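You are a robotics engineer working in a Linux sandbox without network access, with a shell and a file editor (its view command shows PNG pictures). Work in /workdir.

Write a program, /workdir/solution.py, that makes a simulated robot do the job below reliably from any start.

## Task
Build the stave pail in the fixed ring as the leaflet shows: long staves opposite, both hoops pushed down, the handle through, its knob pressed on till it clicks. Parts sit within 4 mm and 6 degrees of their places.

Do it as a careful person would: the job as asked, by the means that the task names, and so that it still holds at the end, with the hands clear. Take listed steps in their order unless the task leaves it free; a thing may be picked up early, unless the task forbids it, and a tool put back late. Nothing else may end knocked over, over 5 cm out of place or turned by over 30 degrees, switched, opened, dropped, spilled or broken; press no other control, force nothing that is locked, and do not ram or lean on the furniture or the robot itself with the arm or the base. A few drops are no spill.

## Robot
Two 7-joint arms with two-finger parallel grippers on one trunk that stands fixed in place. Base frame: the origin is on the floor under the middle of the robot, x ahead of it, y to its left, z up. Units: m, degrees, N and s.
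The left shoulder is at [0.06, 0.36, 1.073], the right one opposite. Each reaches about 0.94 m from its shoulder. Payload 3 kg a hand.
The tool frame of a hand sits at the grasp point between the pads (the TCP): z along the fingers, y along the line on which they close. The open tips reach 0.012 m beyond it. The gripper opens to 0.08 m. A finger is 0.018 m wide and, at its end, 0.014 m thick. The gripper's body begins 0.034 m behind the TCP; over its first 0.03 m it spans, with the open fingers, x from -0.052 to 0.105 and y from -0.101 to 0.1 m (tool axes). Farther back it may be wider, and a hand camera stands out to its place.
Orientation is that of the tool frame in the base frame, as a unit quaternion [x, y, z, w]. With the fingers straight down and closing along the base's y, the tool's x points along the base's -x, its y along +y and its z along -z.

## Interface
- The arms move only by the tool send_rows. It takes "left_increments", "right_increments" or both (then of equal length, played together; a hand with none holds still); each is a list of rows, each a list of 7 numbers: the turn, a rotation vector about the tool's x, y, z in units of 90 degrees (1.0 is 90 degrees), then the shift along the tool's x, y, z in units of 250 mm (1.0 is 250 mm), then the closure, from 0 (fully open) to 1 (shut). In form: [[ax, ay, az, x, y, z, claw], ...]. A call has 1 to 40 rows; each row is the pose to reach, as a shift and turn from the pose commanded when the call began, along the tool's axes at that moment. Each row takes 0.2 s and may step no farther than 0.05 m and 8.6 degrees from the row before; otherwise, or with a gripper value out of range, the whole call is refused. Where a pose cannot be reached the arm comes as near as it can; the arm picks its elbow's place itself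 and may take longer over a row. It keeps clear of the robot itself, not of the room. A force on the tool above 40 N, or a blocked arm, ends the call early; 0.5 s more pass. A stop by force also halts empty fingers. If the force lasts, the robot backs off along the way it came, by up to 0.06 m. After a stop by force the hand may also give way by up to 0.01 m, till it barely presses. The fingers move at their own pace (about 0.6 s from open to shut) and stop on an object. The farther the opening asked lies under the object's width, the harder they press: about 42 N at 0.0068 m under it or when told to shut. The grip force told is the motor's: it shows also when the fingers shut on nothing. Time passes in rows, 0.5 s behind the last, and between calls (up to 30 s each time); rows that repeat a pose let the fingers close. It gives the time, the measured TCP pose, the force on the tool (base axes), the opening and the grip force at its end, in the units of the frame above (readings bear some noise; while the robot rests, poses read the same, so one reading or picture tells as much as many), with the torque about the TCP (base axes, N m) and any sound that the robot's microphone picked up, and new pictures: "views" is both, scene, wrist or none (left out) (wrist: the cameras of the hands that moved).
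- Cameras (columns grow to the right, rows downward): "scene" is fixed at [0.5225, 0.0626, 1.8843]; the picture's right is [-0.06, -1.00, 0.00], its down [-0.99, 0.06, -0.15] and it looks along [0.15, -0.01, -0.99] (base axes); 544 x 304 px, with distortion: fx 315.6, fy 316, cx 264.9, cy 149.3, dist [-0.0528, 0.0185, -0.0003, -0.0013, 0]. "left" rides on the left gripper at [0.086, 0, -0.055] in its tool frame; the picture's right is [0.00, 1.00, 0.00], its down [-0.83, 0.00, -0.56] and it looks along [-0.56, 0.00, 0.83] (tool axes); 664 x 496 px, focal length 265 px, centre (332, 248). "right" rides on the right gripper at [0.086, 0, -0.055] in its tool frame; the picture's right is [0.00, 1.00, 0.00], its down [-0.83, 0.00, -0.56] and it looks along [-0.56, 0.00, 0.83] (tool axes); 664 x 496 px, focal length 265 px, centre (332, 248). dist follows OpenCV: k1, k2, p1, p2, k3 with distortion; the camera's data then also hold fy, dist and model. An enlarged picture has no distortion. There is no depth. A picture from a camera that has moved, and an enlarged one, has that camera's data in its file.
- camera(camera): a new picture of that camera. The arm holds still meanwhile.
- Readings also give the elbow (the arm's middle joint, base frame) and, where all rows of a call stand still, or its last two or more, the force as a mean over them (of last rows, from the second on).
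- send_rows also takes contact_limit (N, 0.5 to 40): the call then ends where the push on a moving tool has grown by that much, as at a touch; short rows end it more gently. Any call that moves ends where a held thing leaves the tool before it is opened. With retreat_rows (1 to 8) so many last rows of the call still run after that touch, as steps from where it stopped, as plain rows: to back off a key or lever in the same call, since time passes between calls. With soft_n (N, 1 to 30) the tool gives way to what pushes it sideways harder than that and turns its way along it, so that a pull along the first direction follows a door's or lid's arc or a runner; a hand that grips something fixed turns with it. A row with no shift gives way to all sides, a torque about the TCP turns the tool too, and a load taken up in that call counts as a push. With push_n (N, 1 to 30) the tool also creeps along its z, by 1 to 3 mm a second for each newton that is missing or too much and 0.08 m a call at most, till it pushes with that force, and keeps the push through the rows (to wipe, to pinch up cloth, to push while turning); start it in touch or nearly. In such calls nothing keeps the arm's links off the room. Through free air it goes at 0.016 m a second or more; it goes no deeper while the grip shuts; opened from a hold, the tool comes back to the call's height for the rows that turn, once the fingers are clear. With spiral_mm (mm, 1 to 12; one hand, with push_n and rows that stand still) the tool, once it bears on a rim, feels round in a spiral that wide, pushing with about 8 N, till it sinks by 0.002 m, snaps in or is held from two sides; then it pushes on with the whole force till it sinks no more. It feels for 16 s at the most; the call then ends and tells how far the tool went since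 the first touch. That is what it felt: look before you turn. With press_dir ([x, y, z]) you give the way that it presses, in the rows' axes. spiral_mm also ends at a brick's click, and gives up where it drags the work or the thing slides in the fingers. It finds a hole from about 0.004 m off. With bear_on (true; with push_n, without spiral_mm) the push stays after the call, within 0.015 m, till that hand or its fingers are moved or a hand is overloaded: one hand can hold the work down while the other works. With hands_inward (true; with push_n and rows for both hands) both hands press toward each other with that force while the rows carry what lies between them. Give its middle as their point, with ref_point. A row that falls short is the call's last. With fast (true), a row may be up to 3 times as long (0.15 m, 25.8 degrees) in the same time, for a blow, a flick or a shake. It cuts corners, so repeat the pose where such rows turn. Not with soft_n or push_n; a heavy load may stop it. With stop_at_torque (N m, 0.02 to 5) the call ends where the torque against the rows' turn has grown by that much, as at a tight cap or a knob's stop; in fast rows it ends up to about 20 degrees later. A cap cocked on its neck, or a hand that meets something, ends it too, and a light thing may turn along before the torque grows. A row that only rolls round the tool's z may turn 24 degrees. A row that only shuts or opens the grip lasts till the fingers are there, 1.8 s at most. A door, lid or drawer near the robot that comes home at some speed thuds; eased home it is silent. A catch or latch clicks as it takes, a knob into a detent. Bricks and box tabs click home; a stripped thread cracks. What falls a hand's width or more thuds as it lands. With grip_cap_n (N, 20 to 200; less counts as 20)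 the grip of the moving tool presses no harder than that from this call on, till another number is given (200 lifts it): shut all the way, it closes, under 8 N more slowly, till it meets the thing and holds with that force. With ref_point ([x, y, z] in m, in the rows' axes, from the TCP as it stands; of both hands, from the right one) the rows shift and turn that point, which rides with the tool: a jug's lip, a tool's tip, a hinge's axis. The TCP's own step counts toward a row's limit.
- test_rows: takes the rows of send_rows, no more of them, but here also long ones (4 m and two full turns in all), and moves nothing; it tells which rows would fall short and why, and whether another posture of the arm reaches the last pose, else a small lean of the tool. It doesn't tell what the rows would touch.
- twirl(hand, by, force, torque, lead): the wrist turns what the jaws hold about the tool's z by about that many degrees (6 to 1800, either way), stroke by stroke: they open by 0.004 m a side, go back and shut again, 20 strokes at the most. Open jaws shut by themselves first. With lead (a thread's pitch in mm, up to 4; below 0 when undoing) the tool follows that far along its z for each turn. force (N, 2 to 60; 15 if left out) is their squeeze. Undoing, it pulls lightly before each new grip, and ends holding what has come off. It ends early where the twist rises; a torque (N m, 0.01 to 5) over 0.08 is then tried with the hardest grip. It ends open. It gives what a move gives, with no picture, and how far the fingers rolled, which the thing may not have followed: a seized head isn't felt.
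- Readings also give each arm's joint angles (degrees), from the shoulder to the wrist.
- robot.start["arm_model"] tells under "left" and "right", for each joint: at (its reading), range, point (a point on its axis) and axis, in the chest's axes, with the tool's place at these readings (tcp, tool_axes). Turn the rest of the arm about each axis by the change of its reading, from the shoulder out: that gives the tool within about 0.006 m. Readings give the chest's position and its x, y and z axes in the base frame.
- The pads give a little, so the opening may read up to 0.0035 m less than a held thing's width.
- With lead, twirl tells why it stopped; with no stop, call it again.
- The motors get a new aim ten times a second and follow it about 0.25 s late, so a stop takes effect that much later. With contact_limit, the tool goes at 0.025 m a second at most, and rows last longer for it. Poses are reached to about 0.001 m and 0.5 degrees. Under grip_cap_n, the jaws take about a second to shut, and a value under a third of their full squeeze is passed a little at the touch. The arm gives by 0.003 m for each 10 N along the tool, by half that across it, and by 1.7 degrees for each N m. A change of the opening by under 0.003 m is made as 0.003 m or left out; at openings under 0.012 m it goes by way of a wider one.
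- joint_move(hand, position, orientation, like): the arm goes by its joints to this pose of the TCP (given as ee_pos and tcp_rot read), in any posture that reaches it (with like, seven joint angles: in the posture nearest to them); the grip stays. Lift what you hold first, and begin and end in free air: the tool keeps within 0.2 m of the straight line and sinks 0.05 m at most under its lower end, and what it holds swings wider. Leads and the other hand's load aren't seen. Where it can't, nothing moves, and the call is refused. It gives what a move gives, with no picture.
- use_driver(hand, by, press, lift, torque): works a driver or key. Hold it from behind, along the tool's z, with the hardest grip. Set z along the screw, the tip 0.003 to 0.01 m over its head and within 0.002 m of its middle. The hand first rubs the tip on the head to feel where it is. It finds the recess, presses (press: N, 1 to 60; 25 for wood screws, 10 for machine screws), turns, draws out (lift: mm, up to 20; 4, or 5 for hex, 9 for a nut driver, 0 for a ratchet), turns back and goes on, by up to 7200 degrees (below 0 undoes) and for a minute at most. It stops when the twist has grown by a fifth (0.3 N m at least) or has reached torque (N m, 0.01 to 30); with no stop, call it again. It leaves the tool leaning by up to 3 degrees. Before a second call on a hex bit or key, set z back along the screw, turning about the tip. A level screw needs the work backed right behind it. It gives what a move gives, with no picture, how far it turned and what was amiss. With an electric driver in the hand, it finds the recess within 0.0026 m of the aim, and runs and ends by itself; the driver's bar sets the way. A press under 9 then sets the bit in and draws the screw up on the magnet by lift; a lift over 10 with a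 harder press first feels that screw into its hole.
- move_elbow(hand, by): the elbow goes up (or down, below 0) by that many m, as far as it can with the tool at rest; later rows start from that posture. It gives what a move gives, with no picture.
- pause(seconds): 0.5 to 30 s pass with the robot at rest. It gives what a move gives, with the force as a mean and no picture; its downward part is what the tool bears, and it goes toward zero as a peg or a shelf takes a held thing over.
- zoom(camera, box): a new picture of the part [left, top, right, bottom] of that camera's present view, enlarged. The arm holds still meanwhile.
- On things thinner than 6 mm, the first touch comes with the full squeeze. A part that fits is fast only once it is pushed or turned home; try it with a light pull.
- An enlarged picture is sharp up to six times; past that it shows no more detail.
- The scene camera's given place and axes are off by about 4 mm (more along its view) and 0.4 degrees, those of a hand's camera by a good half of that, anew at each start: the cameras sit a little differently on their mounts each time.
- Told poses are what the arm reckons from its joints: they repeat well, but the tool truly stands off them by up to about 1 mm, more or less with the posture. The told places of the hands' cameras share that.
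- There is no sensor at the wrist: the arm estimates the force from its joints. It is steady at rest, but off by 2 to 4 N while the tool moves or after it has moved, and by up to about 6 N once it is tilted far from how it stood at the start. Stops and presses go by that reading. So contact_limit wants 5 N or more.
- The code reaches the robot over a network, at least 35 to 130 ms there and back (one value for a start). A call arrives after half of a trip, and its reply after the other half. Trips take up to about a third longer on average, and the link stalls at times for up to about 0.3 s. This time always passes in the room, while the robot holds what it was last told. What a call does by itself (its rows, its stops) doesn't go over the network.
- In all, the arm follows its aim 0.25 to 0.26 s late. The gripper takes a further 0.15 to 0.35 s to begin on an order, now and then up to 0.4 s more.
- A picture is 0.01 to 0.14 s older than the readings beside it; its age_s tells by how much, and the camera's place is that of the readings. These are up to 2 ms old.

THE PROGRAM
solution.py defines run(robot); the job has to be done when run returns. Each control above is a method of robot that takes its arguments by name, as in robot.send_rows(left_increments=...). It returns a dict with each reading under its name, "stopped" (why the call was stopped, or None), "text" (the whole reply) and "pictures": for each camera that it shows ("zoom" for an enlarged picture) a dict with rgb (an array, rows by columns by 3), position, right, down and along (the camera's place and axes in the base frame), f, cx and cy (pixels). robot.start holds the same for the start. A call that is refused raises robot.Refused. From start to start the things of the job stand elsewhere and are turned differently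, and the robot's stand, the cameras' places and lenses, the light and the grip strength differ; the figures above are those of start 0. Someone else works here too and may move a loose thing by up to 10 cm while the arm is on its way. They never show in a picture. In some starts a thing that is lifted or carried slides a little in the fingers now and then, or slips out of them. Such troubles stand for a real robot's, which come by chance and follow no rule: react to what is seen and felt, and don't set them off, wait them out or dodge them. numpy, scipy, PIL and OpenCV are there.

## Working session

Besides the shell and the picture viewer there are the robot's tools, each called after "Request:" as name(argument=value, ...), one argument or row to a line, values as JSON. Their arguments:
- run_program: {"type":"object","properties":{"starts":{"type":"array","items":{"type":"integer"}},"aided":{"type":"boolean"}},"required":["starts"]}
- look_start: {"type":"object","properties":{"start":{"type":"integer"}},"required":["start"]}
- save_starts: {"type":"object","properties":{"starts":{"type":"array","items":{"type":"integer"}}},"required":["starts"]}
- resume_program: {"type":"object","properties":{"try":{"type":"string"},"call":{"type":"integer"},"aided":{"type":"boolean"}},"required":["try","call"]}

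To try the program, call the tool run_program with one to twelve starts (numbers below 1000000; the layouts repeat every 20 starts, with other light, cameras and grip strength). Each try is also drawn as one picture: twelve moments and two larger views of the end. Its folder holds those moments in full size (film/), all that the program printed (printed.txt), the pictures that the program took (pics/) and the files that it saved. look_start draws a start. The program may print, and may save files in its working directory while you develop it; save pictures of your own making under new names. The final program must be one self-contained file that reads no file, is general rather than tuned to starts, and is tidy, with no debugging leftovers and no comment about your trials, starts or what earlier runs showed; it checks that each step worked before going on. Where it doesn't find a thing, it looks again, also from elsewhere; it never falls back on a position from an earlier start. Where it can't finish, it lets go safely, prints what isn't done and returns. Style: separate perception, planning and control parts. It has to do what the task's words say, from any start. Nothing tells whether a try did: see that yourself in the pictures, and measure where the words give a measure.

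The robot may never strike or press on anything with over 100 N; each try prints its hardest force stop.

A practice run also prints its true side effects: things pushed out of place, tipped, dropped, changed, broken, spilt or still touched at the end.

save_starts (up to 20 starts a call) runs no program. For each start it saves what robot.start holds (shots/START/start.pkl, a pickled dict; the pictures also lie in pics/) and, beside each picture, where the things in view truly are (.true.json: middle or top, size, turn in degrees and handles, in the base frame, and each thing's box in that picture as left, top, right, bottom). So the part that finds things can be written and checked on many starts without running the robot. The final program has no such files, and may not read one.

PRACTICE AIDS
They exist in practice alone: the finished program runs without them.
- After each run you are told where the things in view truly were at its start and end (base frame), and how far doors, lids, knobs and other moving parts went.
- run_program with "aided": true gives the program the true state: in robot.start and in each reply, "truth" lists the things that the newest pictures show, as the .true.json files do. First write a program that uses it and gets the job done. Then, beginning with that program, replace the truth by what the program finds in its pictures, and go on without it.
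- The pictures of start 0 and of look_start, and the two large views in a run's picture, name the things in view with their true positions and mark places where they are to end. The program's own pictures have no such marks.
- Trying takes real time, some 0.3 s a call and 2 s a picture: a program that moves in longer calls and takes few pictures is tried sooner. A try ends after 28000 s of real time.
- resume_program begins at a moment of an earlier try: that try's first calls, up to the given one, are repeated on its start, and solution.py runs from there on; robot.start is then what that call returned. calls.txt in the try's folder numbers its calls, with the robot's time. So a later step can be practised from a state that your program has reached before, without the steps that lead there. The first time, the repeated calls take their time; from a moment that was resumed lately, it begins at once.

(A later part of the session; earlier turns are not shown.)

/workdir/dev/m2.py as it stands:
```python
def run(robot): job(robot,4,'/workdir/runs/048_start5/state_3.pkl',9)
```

```bash
cd /workdir; ls; wc -l dev/src/*; cat dev/ev.sh; cat dev/b.sh; cat dev/r.sh; cat dev/m1.py dev/m4.py
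```

```text
dbg.txt
dev
pics
runs
shots
solution.py
start0
    31 dev/src/00_head.py
   127 dev/src/10_geometry.py
   255 dev/src/20_shapes.py
   200 dev/src/30_views.py
   316 dev/src/31_finding.py
   119 dev/src/32_strays.py
   254 dev/src/40_routes.py
   178 dev/src/41_staves.py
   177 dev/src/42_loose.py
   198 dev/src/43_retrieval.py
   146 dev/src/60_control.py
   267 dev/src/70_workshop.py
   310 dev/src/71_stock.py
   241 dev/src/72_stavework.py
    87 dev/src/73_hoopwork.py
   208 dev/src/74_handlework.py
    30 dev/src/80_run.py
  3144 total
#!/bin/bash
for d in /workdir/runs/$1*; do echo "== $(basename $d)"; grep -E "DROP|REVIEW|PICKUP|PRINT|Error|heard|SURE|left the tool" $d/dbg.txt | grep -v "mm high" | sed -e 's/Standing the staves: //; s/; looking them over//; s/PRINT //; s/  */ /g; s/vs truth/~/g; s/np.float64//; s/array//g; s/STOP stopped in//; s/: the held thing.*//; s/strays \[.*\] missing/missing/' | grep -v -E "dropped|A stave has fallen|slipped out|heard" | cut -c1-${2:-150}; done
#!/bin/bash
cd /workdir; cat dev/src/[0-8]*.py dev/dbg.py "$@" > solution.py; python3 -c "import solution" && python3 -m pyflakes solution.py 2>/dev/null | head
#!/bin/bash
# r.sh run state first [last]
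cd /workdir; p=/workdir/runs/$1/state_$2.pkl
echo "def run(robot): job(robot,$3,'$p',${4:-9})" > dev/m2.py; dev/b.sh dev/m2.py
python3 -c "import pickle;print('call',pickle.load(open('$p','rb'))['call'])"
def run(robot): job(robot)
def inject(robot,shapes,count,picks,carry=0.5):
    rng=np.random.default_rng(int(np.asarray(robot.start['pictures']['left']['rgb'],np.int64).sum()))
    chosen=set(rng.choice(picks,count,replace=False).tolist()); N=[0]; mode=[None]; take,send=Workshop.take,Arm._send
    def drop(arm,why):
        say('DROP',why,nm(arm.load.shape),arm.held().middle*1e3); arm.load=None; arm.grip(min(arm.width+.008,.08)); arm.grip(arm.opening); raise Slipped('it slipped out of the fingers')
    def take2(s,arm,body,widths):
        mode[0]=None; take(s,arm,body,widths)
        if body.shape not in shapes: return
        N[0]+=1
        if N[0]-1 in chosen:
            if rng.random()<carry: mode[0]='carry'
            else: drop(arm,'lift')
    def send2(arm,poses,**o):
        if mode[0] and arm.load and not o and len(poses)>=8:
            mode[0]=None; send(arm,poses[:rng.integers(3,len(poses)+1)]); drop(arm,'carry')
        return send(arm,poses,**o)
    Workshop.take,Arm._send=take2,send2
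def run(robot):
    inject(robot,(LONG_STAVE,SHORT_STAVE),3,12); job(robot,last=1)
```

```bash
cd /workdir; cat dev/src/00_head.py dev/src/10_geometry.py dev/src/20_shapes.py
```

```text
"""Builds the stave pail: ten staves, two hoops, the handle and its knob.

The file has five parts: geometry, the parts' shapes, perception, planning and control.
The job at its end strings them together. Lengths are in metres, forces in newtons,
and a pose is a 4 x 4 matrix.
"""
import contextlib
import functools
import itertools
import math
from dataclasses import dataclass

import cv2
import numpy as np
from scipy.optimize import least_squares
from scipy.spatial import ConvexHull
from scipy.spatial.transform import Rotation


class Trouble(Exception):
    """A step did not work out; it may be tried again."""


class NoWay(Trouble):
    """The hand cannot get there."""


class Slipped(Trouble):
    """The held thing has left the fingers."""


# ======================================================================================
# Geometry
# ======================================================================================

X, Y, Z = np.eye(3)


def unit(vectors):
    vectors = np.asarray(vectors, float)
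    return vectors / np.maximum(np.linalg.norm(vectors, axis=-1, keepdims=True), 1e-12)


def dot(first, second):
    return np.sum(first * second, axis=-1)


def rotation(vector):
    """The rotation matrix of a rotation vector in radians."""
    return cv2.Rodrigues(np.array(vector, float))[0]


def turn(axis, degrees):
    return rotation(unit(axis) * math.radians(degrees))


def frame(z, y):
    """Axes with the given z, and with their y as near to the given one as can be."""
    z = unit(z)
    y = unit(y - z * dot(y, z))
    return np.column_stack([np.cross(y, z), y, z])


def pose(position=(0, 0, 0), axes=np.eye(3)):
    matrix = np.eye(4)
    matrix[:3, :3], matrix[:3, 3] = axes, position
    return matrix


def inverse(matrix):
    return pose(-matrix[:3, 3] @ matrix[:3, :3], matrix[:3, :3].T)


def outward(matrix, points):
    """Points given in a pose's own axes, as seen from outside."""
    return np.asarray(points) @ matrix[:3, :3].T + matrix[:3, 3]


def carried(matrices, points):
    """Points that ride on each of several poses, as seen from outside."""
    return points @ np.swapaxes(matrices[..., :3, :3], -1, -2) + matrices[..., None, :3, 3]


def inward(matrix, points):
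    """Outside points in a pose's own axes."""
    return (np.asarray(points) - matrix[:3, 3]) @ matrix[:3, :3]


def shifted(matrix, shift):
    return pose(matrix[:3, 3] + shift, matrix[:3, :3])


def backed(matrix, distance):
    """The pose drawn back along its own z."""
    return shifted(matrix, -distance * matrix[:3, 2])


def twisted(matrix, change, pivot=(0, 0, 0)):
    """The pose shifted by change[:3] and turned by change[3:] about a pivot, in its own axes."""
    axes = rotation(change[3:])
    return matrix @ pose(pivot - axes @ pivot + change[:3], axes)


def apart(first, second):
    """The distance and the angle in degrees between two poses."""
    cosine = (np.trace(first[:3, :3].T @ second[:3, :3]) - 1) / 2
    return (np.linalg.norm(first[:3, 3] - second[:3, 3]),
            math.degrees(math.acos(np.clip(cosine, -1, 1))))


def angle(first, second):
    """The angle in degrees between two directions."""
    return np.degrees(np.arccos(np.clip(dot(unit(first), unit(second)), -1, 1)))


def azimuth(vector):
    return math.degrees(math.atan2(vector[1], vector[0]))


def wrapped(degrees, about=0.0, period=360.0):
    return (degrees - about + period / 2) % period - period / 2 + about


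def line(start, goal, step, degrees=5.0):
    """Evenly spaced poses from just after start up to goal."""
    distance, swing = apart(start, goal)
    count = max(1, math.ceil(max(distance / step, swing / degrees)))
    vector = Rotation.from_matrix(start[:3, :3].T @ goal[:3, :3]).as_rotvec()
    return [pose(start[:3, 3] + share * (goal[:3, 3] - start[:3, 3]),
                 start[:3, :3] @ rotation(share * vector))
            for share in np.arange(1, count + 1) / count]


def grid(*axes):
    """All combinations of the given values, one to a row."""
    return np.stack(np.meshgrid(*axes, indexing="ij"), -1).reshape(-1, len(axes)).astype(float)


def span(reach, step):
    """Values from -reach to reach."""
    count = math.ceil(reach / step - 1e-9)
    return np.arange(-count, count + 1) * step


def shortfall(values, wanted):
    return np.maximum(wanted - np.asarray(values), 0)


def padded(points, margin):
    """The corners of a cube round each of the points."""
    return (np.reshape(points, (-1, 1, 3)) + grid(*[(-margin, margin)] * 3)).reshape(-1, 3)


def chained(start, goals, step):
    """Evenly spaced poses through one goal after another."""
    return [between for first, second in zip([start, *goals], goals) for between in line(first, second, step)]


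# ======================================================================================
# Shapes of the parts and of the hand
# ======================================================================================

class Shape:
    """A solid made of convex pieces, each given by its corners.

    Its edges are sampled as `points` with their `tangents` and the `normals` of the two faces
    that meet there. Samples of one edge err together, so the longer it is, the less are their
    `votes`. `cloud` holds points all over the solid's edges, for measuring gaps.
    """

    def __init__(self, pieces, spacing=0.004):
        hulls = [ConvexHull(corners) for corners in pieces]
        faces = [np.unique(hull.equations.round(7), axis=0) for hull in hulls]
        self.planes = np.tile([0.0, 0.0, 0.0, -1.0], (len(faces), max(map(len, faces)), 1))
        for index, planes in enumerate(faces):
            self.planes[index, :len(planes)] = planes
        owners, points, tangents, normals, votes = map(np.array, zip(*(
            (index, *sample) for index, hull in enumerate(hulls)
            for sample in self._edge_samples(hull, spacing))))
        depths = self._piece_distances(points)
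        depths[np.arange(len(points)), owners] = 1.0
        bare = depths.min(axis=1) > 1e-4
        self.points, self.tangents, self.normals = points[bare], tangents[bare], normals[bare]
        self.votes = votes[bare]
        self.sharp = dot(self.normals[:, 0], self.normals[:, 1]) < math.cos(math.radians(30))
        cloud = np.concatenate([*pieces, points])
        self.cloud = cloud[np.unique(np.round(cloud / 0.004), axis=0, return_index=True)[1]]
        self.middle = (cloud.min(axis=0) + cloud.max(axis=0)) / 2
        self.radius = np.linalg.norm(cloud - self.middle, axis=1).max()

    @staticmethod
    def _edge_samples(hull, spacing):
        for facet, neighbours in enumerate(hull.neighbors):
            for corner, other in enumerate(neighbours):
                normals = hull.equations[[facet, other], :3]
                if other < facet or normals[0] @ normals[1] > 0.9995:
                    continue
                start, end = hull.points[np.delete(hull.simplices[facet], corner)]
                count = max(1, round(np.linalg.norm(end - start) / spacing))
                for share in (np.arange(count) + 0.5) / count:
                    yield start + share * (end - start), unit(end - start), normals, 5 / (4 + count)

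    def add_outline(self, points, normal):
        """Adds a closed line that shows on a face, such as the rim of a hole."""
        self.points = np.r_[self.points, points]
        self.tangents = np.r_[self.tangents, unit(np.roll(points, -1, axis=0) - np.roll(points, 1, axis=0))]
        self.normals = np.r_[self.normals, np.tile(normal, (len(points), 2, 1))]
        self.votes = np.r_[self.votes, np.full(len(points), 0.7)]
        self.sharp = np.r_[self.sharp, np.full(len(points), True)]

    def _plane_distances(self, points):
        flat = self.planes.reshape(-1, 4)
        return (points @ flat[:, :3].T + flat[:, 3]).reshape(len(points), *self.planes.shape[:2])

    def _piece_distances(self, points):
        return self._plane_distances(points).max(axis=2)

    def distance(self, points):
        """How far each point lies outside the solid at least; negative inside."""
        return self._piece_distances(points).min(axis=1)

    def hides(self, eye, points, growth=-2e-4):
        """Which points the solid, grown by so much, hides from the eye."""
        here = self._plane_distances(points) - growth
        there = self._plane_distances(eye[None]) - growth
        crossing = here / np.where(here == there, 1e-12, here - there)
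        enters = np.where(here > 0, np.where(there > 0, 2.0, crossing), 0.0).max(axis=2)
        leaves = np.where((here <= 0) & (there > 0), crossing, 1.0).min(axis=2)
        return (enters < leaves).any(axis=1)


@dataclass(eq=False)
class Body:
    """A shape at a pose."""
    shape: Shape
    pose: np.ndarray

    @property
    def middle(self):
        return outward(self.pose, self.shape.middle)

    @property
    def cloud(self):
        return outward(self.pose, self.shape.cloud)

    def distance(self, points):
        return self.shape.distance(inward(self.pose, points))


def gap_between(first, second):
    return min(first.distance(second.cloud).min(), second.distance(first.cloud).min())


def cloud_of(bodies):
    return np.concatenate([np.zeros((0, 3)), *(body.cloud for body in bodies)])


def all_but(bodies, *left_out):
    return [body for body in bodies if body not in left_out]


def revolved(profile, degrees):
    """The points of a (radius, height) profile, turned to each of the angles about z."""
    return np.array([[radius * math.cos(a), radius * math.sin(a), height]
                     for a in np.radians(degrees) for radius, height in profile])


def lathed(*profiles, sides=24):
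    return Shape([revolved(profile, np.arange(sides) * 360 / sides) for profile in profiles], 0.003)


def annulus(profile, sides=60):
    return Shape([revolved(profile, np.array([k, k + 1]) * 360 / sides) for k in range(sides)], 0.01)


# The pail's frame has its origin on the axis, under the bottom. A stave's own frame is that of
# the pail when the stave stands at azimuth 0, so its x points outward.
STAVE_COUNT = 10
STAVE_SPAN = 360 / STAVE_COUNT
TAPER = math.tan(math.radians(3))
STAVE_UP, STAVE_OUT = unit([-TAPER, 0, 1]), unit([1, 0, TAPER])
SHORT_HEIGHT, LONG_HEIGHT = 0.125, 0.19
HOLE_HEIGHT, HOLE_RADIUS = 0.165, 0.007
LEDGES = (0.028, 0.092)
BOTTOM_THICKNESS, BOTTOM_APOTHEM = 0.012, 0.075
RING_FOOT, RING_TOP, RING_RADIUS = -0.015, 0.016, 0.103
FOOT = np.array([0.079, 0.0, 0.008])
GROOVE_PLAY = 0.0015
RACK_FLOOR, RACK_HEIGHT, RAIL_LEAN = 0.008, 0.031, -6.3


def inner_radius(height):
    return 0.06965 - TAPER * height


def outer_radius(height, ledges=len(LEDGES)):
    """The radius of a stave's outer face, above so many of its ledges."""
    return 0.08425 - TAPER * height - 0.00215 * ledges


def mid_wall(height):
    return (inner_radius(height) + outer_radius(height)) / 2


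def stave_shape(crown):
    """A stave whose top is given as (height, share of the full width) levels."""
    def section(height, ledges, share=1.0, inner=None):
        inner = inner or inner_radius(height)
        half = (STAVE_SPAN / 2 - 0.2) * share
        side = inner * math.tan(math.radians(half))
        return np.vstack([[[inner, -side, height], [inner, side, height]],
                          revolved([(outer_radius(height, ledges), height)],
                                   np.linspace(-half, half, 5))])

    tongue = [section(h, 0, 0.97, BOTTOM_APOTHEM + 0.0005) for h in (0, BOTTOM_THICKNESS)]
    lower = [section(h, 0) for h in (BOTTOM_THICKNESS, LEDGES[0])]
    middle = [section(h, 1) for h in LEDGES]
    upper = [section(LEDGES[1], 2)] + [section(h, 2, share) for h, share in crown]
    return Shape([np.vstack(piece) for piece in (tongue, lower, middle, upper)], 0.003)


def holed(stave):
    """The stave with the rims of the handle's hole on both its faces."""
    turns = np.radians(np.arange(0, 360, 18))
    ys, zs = HOLE_RADIUS * np.cos(turns), HOLE_HEIGHT + HOLE_RADIUS * np.sin(turns)
    stave.add_outline(np.column_stack([inner_radius(zs), ys, zs]), -STAVE_OUT)
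    stave.add_outline(np.column_stack([np.sqrt(outer_radius(zs) ** 2 - ys ** 2), ys, zs]), STAVE_OUT)
    return stave


def hoop_shape(radius, height, ledge, wall=0.0022):
    """A hoop of this radius at the middle of its wall, with its origin at the lower rim."""
    shape = annulus(list(itertools.product((radius - wall / 2, radius + wall / 2), (0, height))))
    shape.wall_radius, shape.height, shape.ledge = radius, height, ledge
    return shape


def hoop_seat(shape, pail):
    return pail @ pose(shape.ledge * Z)


SHORT_STAVE = stave_shape([(SHORT_HEIGHT, 1.0)])
LONG_STAVE = holed(stave_shape([(0.171, 1.0), (0.182, 0.9), (0.188, 0.63), (LONG_HEIGHT, 0.3)]))
BROAD_HOOP = hoop_shape(0.0824, 0.018, LEDGES[0])
NARROW_HOOP = hoop_shape(0.0769, 0.012, LEDGES[1])
RING = annulus([(0.0848, RING_FOOT), (RING_RADIUS, RING_FOOT), (RING_RADIUS, RING_TOP),
                (0.0867, RING_TOP), (0.0848, RING_TOP - 0.002)])
BOTTOM = Shape([revolved([(BOTTOM_APOTHEM / math.cos(math.radians(STAVE_SPAN / 2)), height)
                          for height in (0, BOTTOM_THICKNESS)],
                         np.arange(STAVE_COUNT) * STAVE_SPAN)])
RING_DISC = lathed([(RING_RADIUS, RING_FOOT), (RING_RADIUS, RING_TOP)])
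RACK = Shape([grid((-0.123, 0.123), (-0.125, 0.125), (0, RACK_HEIGHT))])

# The handle's origin is at its tip, the knob's at the mouth of its hole; z is their axis.
ROD_RADIUS, ROD_LENGTH, HEAD_RADIUS = 0.006, 0.16, 0.011
KNOB_DEPTH, REST_HEIGHT = 0.012, 0.018
KNOB_PROFILE = np.array([(0.0085, 0), (HEAD_RADIUS, 0.003), (HEAD_RADIUS, 0.015), (0.007, 0.02)])
KNOB = lathed(KNOB_PROFILE)
HANDLE = lathed([(0.003, 0), (ROD_RADIUS, 0.003), (ROD_RADIUS, ROD_LENGTH)], KNOB_PROFILE + [0, ROD_LENGTH])
HANDLE.sharp[:] = False

# The hand in its tool frame, as (lowest corner, highest corner) boxes. A finger's boxes count y
# from its pad.
FULL_OPENING, FINGERTIP = 0.08, 0.012
WRIST_RADIUS, WRIST_BULGE = 0.06, 0.075
PALM_BOXES = np.array([
    [(-0.019, -0.102, -0.11), (0.019, 0.102, -0.034)],
    [(-0.026, -0.07, -0.11), (0.026, 0.07, -0.055)],
    [(-0.032, -0.04, -0.11), (0.032, 0.04, -0.075)],
    [(-0.052, -0.019, -0.085), (-0.02, 0.019, -0.046)],
    [(0.072, -0.014, -0.086), (0.11, 0.014, -0.05)],
    [(0.02, -0.006, -0.1), (0.08, 0.006, -0.068)],
    [(-0.044, -0.044, -0.3), (0.044, 0.044, -0.1)]])
FINGER_BOXES = np.array([
    [(-0.009, 0, -0.008), (0.009, 0.014, FINGERTIP)],
    [(-0.0105, 0, -0.018), (0.0105, 0.02, -0.008)],
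    [(-0.011, 0, -0.034), (0.011, 0.026, -0.018)]])


def finger_boxes(opening):
    boxes = FINGER_BOXES + Y * opening / 2
    return np.concatenate([boxes, np.sort(boxes * [1, -1, 1], axis=1)])


def hand_boxes(opening):
    return np.concatenate([PALM_BOXES, finger_boxes(opening)])


def hand_distance(tool, opening, points):
    """How far each point is from the hand; negative inside."""
    boxes = hand_boxes(opening)
    beyond = (np.abs(inward(tool, points)[:, None] - boxes.mean(axis=1))
              - (boxes[:, 1] - boxes[:, 0]) / 2)
    return (np.linalg.norm(np.maximum(beyond, 0), axis=2)
            + np.minimum(beyond.max(axis=2), 0)).min(axis=1)


@functools.cache
def hand_cloud(opening, spacing=0.014):
    """Points on the hand's surface, in the tool frame."""
    clouds = []
    for low, high in hand_boxes(opening):
        points = grid(*(np.linspace(a, b, math.ceil((b - a) / spacing) + 1)
                        for a, b in zip(low, high)))
        clouds.append(points[(np.isclose(points, low) | np.isclose(points, high)).any(axis=1)])
    cloud = np.concatenate(clouds)
    return cloud[hand_distance(np.eye(4), opening, cloud) > -1e-4]


def finger_shape(opening):
    return Shape([grid(*box.T) for box in finger_boxes(opening)], 1.0)
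```

```bash
cd /workdir; cat dev/src/30_views.py dev/src/31_finding.py
```

```text
# ======================================================================================
# Perception: laying shapes over the edges in pictures
# ======================================================================================

def camera_pose(picture):
    """The camera's told pose: x to the picture's right, y downward, z along the view."""
    return pose(picture["position"], frame(picture["along"], np.array(picture["down"])))


def sampled(image, pixels):
    """The image's channels at (column, row) places of shape (n, m, 2); zero outside it."""
    pixels = np.asarray(pixels, np.float32)
    return np.concatenate([cv2.remap(image, part, None, cv2.INTER_LINEAR)
                           for part in np.array_split(pixels, len(pixels) // 30000 + 1)])


class View:
    """A picture with its camera's pose, and the fingers in front of the lens if there are any."""

    def __init__(self, picture, camera, fingers=None):
        rgb = np.ascontiguousarray(picture["rgb"], np.uint8)
        self.focal = np.array([picture["f"], picture.get("fy", picture["f"])])
        self.centre = np.array([picture["cx"], picture["cy"]]) - 0.5
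        if np.any(picture.get("dist", 0)):
            matrix = np.vstack([np.column_stack([np.diag(self.focal), self.centre]), Z])
            rgb = cv2.undistort(rgb, matrix, np.array(picture["dist"]))
        self.size = np.array(rgb.shape[1::-1])
        self.pose, self.fingers = camera, fingers
        self.lab = cv2.cvtColor(rgb.astype(np.float32) / 255, cv2.COLOR_RGB2Lab)
        smooth = cv2.GaussianBlur(self.lab, (0, 0), 1.0)
        self.slopes = [cv2.Sobel(smooth, -1, dx, 1 - dx, scale=1 / 8) for dx in (1, 0)]
        self._grains = {}

    def project(self, points):
        """The pixels of points, and the size of a pixel there."""
        local = inward(self.pose, points)
        depths = np.maximum(local[..., 2:], 0.01)
        return self.centre + self.focal * local[..., :2] / depths, depths[..., 0] / self.focal[0]

    def shows(self, points, others=()):
        """Which points lie in the picture with nothing in front of them."""
        pixels = self.project(points)[0]
        seen = np.all((pixels > 3) & (pixels < self.size - 4), axis=1)
        blockers = [(body, -2e-4) for body in others]
        if self.fingers:
            seen &= (inward(self.pose, points) @ [0, 1, -0.8]) < 0
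            blockers.append((self.fingers, 0.001))
        eye = self.pose[:3, 3]
        for body, growth in blockers:
            ahead = body.middle - eye
            near = seen & (np.linalg.norm(np.cross(unit(points - eye), ahead), axis=1)
                           < body.shape.radius + 0.004)
            if near.any():
                seen[near] = ~body.shape.hides(inward(body.pose, eye),
                                               inward(body.pose, points[near]), growth)
        return seen

    def edges_of(self, body, others=()):
        """The indices of the body's edge samples that should show here."""
        shape = body.shape
        rays = unit(inward(body.pose, self.pose[:3, 3]) - shape.points)
        facing = dot(shape.normals, rays[:, None]) > 0
        showing = (facing[:, 0] != facing[:, 1]) | (shape.sharp & facing.all(axis=1))
        indices = np.flatnonzero(showing & (np.abs(dot(rays, shape.tangents)) < 0.97))
        return indices[self.shows(outward(body.pose, shape.points[indices]), [body, *others])]

    def normals_of(self, body, indices):
        """The pixels of edge samples, the directions across the edges, and the pixel size."""
        points = outward(body.pose, body.shape.points[indices])
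        pixels, scales = self.project(points)
        ahead = self.project(points + 1e-4 * body.shape.tangents[indices] @ body.pose[:3, :3].T)[0]
        return pixels, unit(ahead - pixels)[:, ::-1] * [1, -1], scales

    def tint(self):
        """The colours with their brightness taken out."""
        return cv2.GaussianBlur(self.lab[..., 1:] / (self.lab[..., :1] + 16), (0, 0), 0.7)

    def foreground(self, table_tint):
        """From 0 where the picture has the table's colour to 1 where it has another."""
        along = self.tint() @ unit(table_tint).astype(np.float32) / np.linalg.norm(table_tint)
        return np.clip((0.65 - along) / 0.3, 0, 1).astype(np.float32)

    def grain(self, blur):
        """How clearly the edges run one way, as a vector at twice their angle."""
        level = round(math.log2(blur) * 2)
        if level not in self._grains:
            across, down = self.slopes
            xx, yy, xy = dot(across, across), dot(down, down), dot(across, down)
            grain = np.dstack([xx - yy, 2 * xy]) / (xx + yy + 2.5 ** 2)[..., None]
            self._grains[level] = cv2.GaussianBlur(grain, (0, 0), 2 ** (level / 2))
        return self._grains[level]

    def match(self, body, others, reach):
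        """For the body's showing edge samples, the picture's likeliest edge within reach."""
        indices = self.edges_of(body, others)
        if not len(indices):
            return Matches(self, *(np.zeros(s) for s in ((0, 3), (0, 2), (0, 2), 0, 0, 0)))
        pixels, normals, scales = self.normals_of(body, indices)
        reaches = np.maximum(reach / scales, 1.5)[:, None]
        offsets = span(reaches.max() + 1, 0.5)
        places = pixels[:, None] + offsets[:, None] * normals[:, None]
        across, down = (sampled(slope, places) for slope in self.slopes)
        nx, ny = normals.T[..., None, None]
        strengths = (np.linalg.norm(across * nx + down * ny, axis=2)
                     - 0.7 * np.linalg.norm(down * nx - across * ny, axis=2))
        before, middle, after = strengths[:, :-2], strengths[:, 1:-1], strengths[:, 2:]
        offsets = offsets[1:-1]
        peaks = (middle >= before) & (middle > after) & (middle > 0.5) & (np.abs(offsets) <= reaches)
        merits = peaks * np.sqrt(np.maximum(middle, 0)) * np.exp(-(offsets / reaches) ** 2)
        best = np.arange(len(indices)), merits.argmax(axis=1)
        bend = np.minimum(before[best] - 2 * middle[best] + after[best], -1e-6)
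        found = offsets[best[1]] + np.clip(0.25 * (before[best] - after[best]) / bend, -0.25, 0.25)
        weights = peaks[best] * middle[best] ** 2 / (middle[best] ** 2 + 1.5 ** 2)
        return Matches(self, body.shape.points[indices], pixels + found[:, None] * normals,
                       normals, scales, weights, body.shape.votes[indices])


@dataclass
class Matches:
    """Points of a shape, with the edges in a view that they should lie on."""
    view: View
    points: np.ndarray
    pixels: np.ndarray
    normals: np.ndarray
    scales: np.ndarray
    weights: np.ndarray
    votes: np.ndarray

    def misses(self, body_pose):
        """How far the points lie beside their edges, in metres, with the shape at that pose."""
        pixels = self.view.project(outward(body_pose, self.points))[0]
        return dot(pixels - self.pixels, self.normals) * self.scales


def search(views, body, shifts, step, others=(), samples=90):
    """How well the edges in the views bear the body out, for each shift of it: -1 to 1."""
    total, count = np.zeros(len(shifts)), 0
    centred = Body(body.shape, shifted(body.pose, shifts.mean(axis=0)))
    for view in views:
        indices = view.edges_of(centred, others)
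        indices = indices[::len(indices) // samples + 1]
        if len(indices) < 8:
            continue
        _, normals, scales = view.normals_of(centred, indices)
        doubled = np.column_stack([normals[:, 0] ** 2 - normals[:, 1] ** 2, 2 * normals.prod(axis=1)])
        grain = view.grain(max(0.4 * step / scales.mean(), 0.5))
        points = outward(body.pose, body.shape.points[indices])
        votes = body.shape.votes[indices] / body.shape.votes.mean()
        total += dot(sampled(grain, view.project(points + shifts[:, None])[0]), doubled) @ votes
        count += votes.sum()
    return total / max(count, 0.3 * samples)


def align(pairs_at, slack, others, reach):
    """The parameters that lay bodies best over their views.

    pairs_at(parameters) lists (view, body) pairs. The parameters are expected to be zero,
    give or take their slack.
    """
    slack = np.asarray(slack, float)
    free = np.diag(slack)[:, slack > 0]
    state = np.zeros(free.shape[1])
    for width in np.maximum(reach * np.array([1, 1, 0.6, 0.4, 0.25, 0.15]), 0.0007):
        matches = [view.match(body, others, width) for view, body in pairs_at(free @ state)]
        weights = np.concatenate([m.weights * m.votes for m in matches])
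        noise = np.maximum(np.concatenate([m.scales for m in matches]) * 0.6, 0.3 * width)

        def misses(trial):
            return np.concatenate([m.misses(body.pose) for m, (_, body)
                                   in zip(matches, pairs_at(free @ trial))]) / noise

        errors = misses(state)
        slopes = np.array([misses(state + 0.01 * d) - errors for d in np.eye(len(state))]) / 0.01
        step = np.zeros(len(state))
        for _ in range(4):
            trust = 0.6 * weights / (1 + (errors + step @ slopes) ** 2)
            step = -np.linalg.solve((slopes * trust) @ slopes.T + np.eye(len(state)),
                                    slopes @ (trust * errors) + state)
        state += step
    return free @ state


def fit(views, body, slack, others=(), pivot=None, reach=0.003):
    """The body where the views show it. The slack is in its own axes, in metres and degrees."""
    pivot = body.shape.middle if pivot is None else pivot

    def moved(change):
        return Body(body.shape, twisted(body.pose, change, pivot))

    return moved(align(lambda change: [(view, moved(change)) for view in views],
                       np.r_[slack[:3], np.radians(slack[3:])], others, reach))


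def support(views, body, others=(), above=-math.inf):
    """The share of the body's showing edges that the views bear out; of those above a height in its own frame."""
    matches = [view.match(body, others, 0.0007) for view in views]
    votes = [m.votes * (m.points[:, 2] > above) for m in matches]
    return sum(m.weights @ own for m, own in zip(matches, votes)) / max(sum(map(np.sum, votes)), 20)


# ======================================================================================
# Perception: finding the parts
# ======================================================================================

WORK_AREA = np.array([(0.5, -0.5), (1.1, 0.7)])
TABLE_HEIGHTS = np.arange(0.64, 0.86, 0.015)
MAP_CELL = 0.002
LEAST_SUPPORT, FAIR_SUPPORT, GOOD_SUPPORT = 0.35, 0.55, 0.75


def work_area_points(height):
    low, high = WORK_AREA
    xs, ys = (np.arange(a, b, MAP_CELL) for a, b in zip(low, high))
    return grid(xs, ys, [height]).reshape(len(xs), len(ys), 3)


def measure_table_tint(view):
    """The colour that most of the work area has."""
    points = work_area_points(TABLE_HEIGHTS.mean())[::8, ::8].reshape(-1, 3)
    tints = sampled(view.tint(), view.project(points[view.shows(points)])[0][None])[0]
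    neighbours = (np.linalg.norm(tints[:, None] - tints[::10], axis=2) < 0.08).sum(axis=0)
    return np.median(tints[np.linalg.norm(tints - tints[::10][neighbours.argmax()], axis=1) < 0.15], axis=0)


def footprints(view, table_tint, variants, count=3, known=()):
    """The places where one of the variants would cover the table as the view shows it covered.

    The variants are bodies with their middles over the origin. The best comes first, and what
    lies in or behind known bodies is left out.
    """
    foreground, maps, found = view.foreground(table_tint), {}, []
    for body in variants:
        height = round(body.middle[2], 3)
        if height not in maps:
            points = work_area_points(height)
            maps[height] = points, sampled(foreground - 0.3, view.project(points)[0])
        points, cover = maps[height]
        steps = span(body.shape.radius + 0.014, MAP_CELL)
        distances = body.distance(grid(steps, steps, [height])).reshape(len(steps), -1)
        inside, around = distances < 0.0008, (distances > 0.004) & (distances < 0.012)
        scores = cv2.filter2D(cover, -1, (inside / inside.sum() - around / around.sum()).astype(np.float32),
                              borderType=cv2.BORDER_CONSTANT)
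        peaks = (scores == cv2.dilate(scores, np.ones((11, 11)))) & (scores > 0.12)
        found += [(score, Body(body.shape, shifted(body.pose, point * [1, 1, 0])))
                  for score, point in zip(scores[peaks], points[peaks])]
    best = []
    for _, body in sorted(found, key=lambda item: -item[0]):
        if (all(np.linalg.norm((body.middle - other.middle)[:2]) > 0.03 for other in best)
                and all(body.distance(other.cloud).min() > -0.004 for other in known)
                and view.shows(body.middle[None], known)[0]):
            best.append(body)
            if len(best) == count:
                break
    return best


def centred(shape, axes, height, over=(0, 0)):
    """The shape, so turned, with its middle at that height over a place."""
    return Body(shape, pose(np.r_[over[:2], height] - axes @ shape.middle, axes))


def best_fit(views, variants, shifts, step, slack, others=(), pivot=None, tries=2):
    """The best supported body among the shifted variants, fitted, and its support."""
    rough = []
    for body in variants:
        scores = search(views, body, shifts, step, others)
        rough.append((scores.max(), Body(body.shape, shifted(body.pose, shifts[scores.argmax()]))))
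    fitted = [fit(views, body, slack, others, pivot, reach=1.2 * step)
              for _, body in sorted(rough, key=lambda item: -item[0])[:tries]]
    return max(((body, support(views, body, others)) for body in fitted), key=lambda item: item[1])


def level_shifts(reach, step):
    return grid(span(reach, step), span(reach, step), [0])


def upright_pail(matrix):
    """The pail's frame, turned by whole staves so that its x points most nearly ahead."""
    return pose(matrix[:3, 3], turn(Z, wrapped(azimuth(matrix[:3, 0]), period=STAVE_SPAN)))


def find_pail(view, table_tint):
    """The pail's frame from one wide view, or None."""
    discs = [centred(RING_DISC, np.eye(3), height - RING_FOOT) for height in TABLE_HEIGHTS]
    for disc in footprints(view, table_tint, discs):
        ray = unit(disc.middle - view.pose[:3, 3])
        shifts = (level_shifts(0.009, 0.003)[:, None] + span(0.04, 0.008)[:, None] * ray).reshape(-1, 3)
        turned = [Body(BOTTOM, disc.pose @ pose(axes=turn(Z, yaw))) for yaw in np.arange(0, STAVE_SPAN, 4)]
        bottom, _ = best_fit([view], turned, shifts, 0.003, [0.01, 0.01, 0.02, 0, 0, 3], tries=4)
        ring = Body(RING, bottom.pose)
        if support([view], bottom, [ring]) > 0.5 and support([view], ring, [bottom]) > 0.35:
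            return upright_pail(bottom.pose)
    return None


def calibrate(views, pail):
    """The pail's frame and the camera's correction, from views of the bottom from all round."""
    def pairs_at(change):
        correction, frame_now = twisted(np.eye(4), change[6:12]), twisted(pail, change[:6])
        return [(view, Body(BOTTOM, view.pose @ inverse(view.pose @ correction) @ shifted(frame_now, own)))
                for view, own in zip(views, change[12:].reshape(-1, 3))]

    slack = ([0.008] * 3 + [0, 0, 0.04] + [0.002, 0.002, 0.004] + [0.005] * 3 + [0.0004] * 3 * len(views))
    change = align(pairs_at, slack, [Body(RING, pail)], 0.008)
    if np.median([support([view], body, [Body(RING, body.pose)]) for view, body in pairs_at(change)]) < 0.6:
        raise Trouble("the views of the bottom do not agree")
    return twisted(pail, change[:6]), twisted(np.eye(4), change[6:12])


def find_rack(view, table_tint, pail):
    """The rack from one wide view, or None."""
    height = pail[2, 3] + RING_FOOT + RACK_HEIGHT / 2
    boxes = [centred(RACK, turn(Z, yaw), height) for yaw in range(-45, 45, 5)]
    return next(iter(footprints(view, table_tint, boxes, 1, [Body(RING, pail), Body(BOTTOM, pail)])), None)


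def paleness(views, stave, shifts):
    """How pale the views show a short stave's top, for each shift of it: 0 to 1."""
    top = outward(stave.pose, grid([mid_wall(SHORT_HEIGHT)], span(0.012, 0.006), [SHORT_HEIGHT]))
    return np.mean([sampled(view.lab[..., 0], view.project(top + shifts[:, None])[0]).min(axis=1)
                    for view in views], axis=0) / 100


def find_racked_staves(views, rack):
    """The ten staves, which all face one way, as views from above show them."""
    tiles = level_shifts(0.12, 0.06) + rack.pose[:3, 3] * [1, 1, 0]
    shifts = level_shifts(0.03, 0.002)
    places = (tiles[:, None] + shifts).reshape(-1, 3)

    def peaks(shape, yaw, count, others):
        stave = centred(shape, turn(Z, yaw), rack.pose[2, 3] + RACK_FLOOR + shape.middle[2])
        all_but_the_tops = Body(RACK, shifted(rack.pose, (2 * shape.middle[2] - 0.07) * Z))
        scores = np.concatenate([search(views, stave, tile + shifts, 0.002, [all_but_the_tops, *others], 60)
                                 for tile in tiles])
        if shape is SHORT_STAVE:
            scores += paleness(views, stave, places)
        found, total = list(others), 0.0
        while len(found) < len(others) + count:
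            for other in found:
                scores[np.linalg.norm((places - other.middle)[:, :2], axis=1) < 0.04] = -1
            found.append(Body(shape, shifted(stave.pose, places[scores.argmax()])))
            total += scores.max()
        return total, yaw, found

    _, yaw, shorts = max((peaks(SHORT_STAVE, azimuth(rack.pose[:3, 0]) + way, STAVE_COUNT - 2, [])
                          for way in (0, 90, 180, 270)), key=lambda option: option[0])
    staves = peaks(LONG_STAVE, yaw, 2, shorts)[2]
    for stave in staves:
        others = [rack, *all_but(staves, stave)]
        stave.pose = fit(views, stave, [0.003, 0.003, 0.0003, 0, 0, 2], others).pose
        if support(views, stave, others) < LEAST_SUPPORT:
            raise Trouble("the staves in the rack cannot all be made out")
    return staves


def leaning(place, lean, sway=0.0, shift=(0, 0, 0)):
    """A stave's pose, leaning outward and swaying sideways about its foot by so many degrees."""
    return twisted(place, np.r_[shift, np.radians([sway, lean, 0])], FOOT)


def stance(stave, place):
    """The stave's lean and sway in degrees, and the shift of its foot, as against a place."""
    relative = inverse(place) @ stave.pose
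    up = relative[:3, 2]
    return (math.degrees(math.atan2(up[0], up[2])), math.degrees(math.atan2(-up[1], up[2])),
            outward(relative, FOOT) - FOOT)


def in_row(seen, slot):
    """The pose in the rack that a stave can have, given how it was seen near a slot."""
    lean, _, shift = stance(seen, slot)
    tipped = abs(lean) > 2.5
    return leaning(slot, lean * tipped, 0, shift * [tipped, 1, tipped])


def in_groove(seen, place):
    """The pose in the ring that a stave can have, given how it was seen; None if it stands too high."""
    lean, sway, shift = stance(seen, place)
    return leaning(place, lean, sway, np.clip(shift, -GROOVE_PLAY, GROOVE_PLAY)) if shift[2] < 0.009 else None


def refind_racked(views, shape, place, others, reach):
    """A stave within reach of its place in the rack, where it may slide and lean; or None."""
    variants = [Body(shape, leaning(place, lean)) for lean in np.arange(-14, 12, 1.0)]
    shifts = span(reach, 0.002)[:, None] * place[:3, 1]
    slack = [0.0007, 0.003, 0.0005, 0.3, 2, 2]
    expected = fit(views, Body(shape, place), slack, others, FOOT)
    stave, share = max([(expected, support(views, expected, others)),
                        best_fit(views, variants, shifts, 0.002, slack, others, FOOT, 4)], key=lambda item: item[1])
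    return stave if share > LEAST_SUPPORT else None


def refind_seated(views, stave, place, others):
    """A stave at its place in the ring, even if it leans or stands high; or None."""
    variants = [Body(stave.shape, leaning(place, lean, sway))
                for lean in np.arange(-18, 18.1, 1.0) for sway in (-2, 0, 2)]
    shifts = grid([0], span(0.004, 0.002), [0, 0.004, 0.008, 0.012, 0.016]) @ place[:3, :3].T
    slack = [0.001, 0.002, 0.001, 0.7, 2, 1.5]
    expected = fit(views, stave, slack, others, FOOT)
    share = support(views, expected, others)
    if share < GOOD_SUPPORT:
        other, other_share = best_fit(views, variants, shifts, 0.002, slack, others, FOOT, 4)
        if other_share > share + 0.12:
            expected, share = other, other_share
    return expected if share > LEAST_SUPPORT else None


def refind_bottom(views, pail, others):
    """The pose of the bottom, which lies loose in the ring. Each view may be off by a shift of its own."""
    def bottom_at(change):
        return twisted(pail, np.r_[change[:2], 0, 0, 0, change[2]])

    def pairs_at(change):
        return [(view, Body(shape, shifted(matrix, own))) for view, own in zip(views, change[3:].reshape(-1, 3))
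                for shape, matrix in ((RING, pail), (BOTTOM, bottom_at(change)))]

    return bottom_at(align(pairs_at, [0.002, 0.002, 0.02] + [0.001] * 3 * len(views), others, 0.003))


def refind_held(views, tool, load, others):
    """The held body's pose in the tool frame, after it may have slid between the pads; None if it hardly shows."""
    def slid(change):
        return Body(load.shape, twisted(tool, change) @ load.pose)

    def refined(start):
        slack = np.r_[0.002, 0.0005, 0.003, np.radians([1, 2, 1.5])]
        end = start + align(lambda change: [(view, slid(start + change)) for view in views], slack, others, 0.003)
        return support(views, slid(end), others), end

    def likeliest(turns):
        shifts = grid(span(0.008, 0.002), span(0.002, 0.001), span(0.012, 0.002))
        rough = []
        for turned in np.radians(turns):
            scores = search(views, slid(np.r_[0, 0, 0, turned]), shifts @ tool[:3, :3].T, 0.002, others)
            rough.append((scores.max(), np.r_[shifts[scores.argmax()], turned]))
        return [start for _, start in sorted(rough, key=lambda item: -item[0])[:3]]

    if sum(load.shape.votes[view.edges_of(slid(np.zeros(6)), others)].sum() for view in views) < 22:
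        return None
    slides = [(grid([0], span(12, 1.5), [0]), 0.04)]
    if load.shape is LONG_STAVE:
        slides.append((grid(span(6, 3), span(6, 3), span(6, 3)), 0.09))
    share, best = refined(np.zeros(6))
    for turns, margin in slides:
        other_share, other = max(map(refined, likeliest(turns)), key=lambda item: item[0])
        if other_share > share + margin:
            share, best = other_share, other
    while (again := refined(best))[0] > share + 0.015:
        share, best = again
    return Body(load.shape, inverse(tool) @ slid(best).pose) if share > LEAST_SUPPORT else None


def resting_poses(shape, table_height):
    """The ways in which a loose part may rest on the table, each with its middle over the origin."""
    def on_its_side(step, heights):
        return [centred(shape, frame(way, np.cross(way, Z)), table_height + height)
                for way in (turn(Z, yaw) @ X for yaw in range(0, 360, step)) for height in heights]

    if shape is HANDLE:
        return on_its_side(5, (0.009, REST_HEIGHT))
    upright = [centred(shape, np.eye(3), table_height + shape.middle[2])]
    return upright + on_its_side(20, (HEAD_RADIUS,)) if shape is KNOB else upright


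def refind_resting(views, variants, near, reach, others):
    """The variant that rests within reach of a place, fitted; or None."""
    rough = []
    for variant in variants:
        body = centred(variant.shape, variant.pose[:3, :3], variant.middle[2], near)
        shifts = level_shifts(reach, 0.002)
        scores = search(views, body, shifts, 0.003, others)
        rough.append((scores.max(), Body(body.shape, shifted(body.pose, shifts[scores.argmax()]))))
    fitted = []
    for _, body in sorted(rough, key=lambda item: -item[0])[:5]:
        upward = np.abs(body.pose[2, :3])
        slack = np.r_[0.003 - 0.002 * upward, 1.0 + 5.0 * upward] * [1, 1, 1, 1, 1, 0]
        body = fit(views, body, slack, others, reach=0.004)
        fitted.append((support(views, body, others), body))
    share, body = max(fitted, key=lambda item: item[0])
    return body if share > LEAST_SUPPORT + 0.1 else None


def clutter(view, table_tint):
    """A function that tells how much of the table is covered at the given points, from 0 to 1."""
    foreground = view.foreground(table_tint)
    return lambda points: sampled(foreground, view.project(points)[0][None]).mean()


def refind_hoop(views, shape, pail, others):
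    """A hoop round the pail, even if it has stuck on its way down; or None."""
    seat = hoop_seat(shape, pail)
    tilts = [np.eye(3)] + [turn(turn(Z, yaw) @ X, tilt) for tilt in (3, 6, 10) for yaw in range(0, 360, 30)]
    variants = [Body(shape, seat @ pose(axes=tilt)) for tilt in tilts]
    shifts = grid([0], [0], np.arange(0, LONG_HEIGHT - shape.ledge, 0.002))
    slack = [0.0015, 0.0015, 0.002, 2, 2, 0]
    seated = fit(views, Body(shape, seat), slack, others)
    share = support(views, seated, others)
    hoop, other_share = best_fit(views, variants, shifts, 0.002, slack, others, tries=4)
    if other_share < share + 0.08:
        hoop, other_share = seated, share
    return hoop if other_share > LEAST_SUPPORT else None


def register(view, landmarks, others):
    """Shifts the view's camera so that it sees the landmarks where they are known to stand.

    Returns that shift.
    """
    def pairs_at(shift):
        return [(view, Body(body.shape, shifted(body.pose, shift))) for body in landmarks]

    shift = align(pairs_at, [0.001] * 3, others, 0.004)
    view.pose = shifted(view.pose, -shift)
    return shift
```

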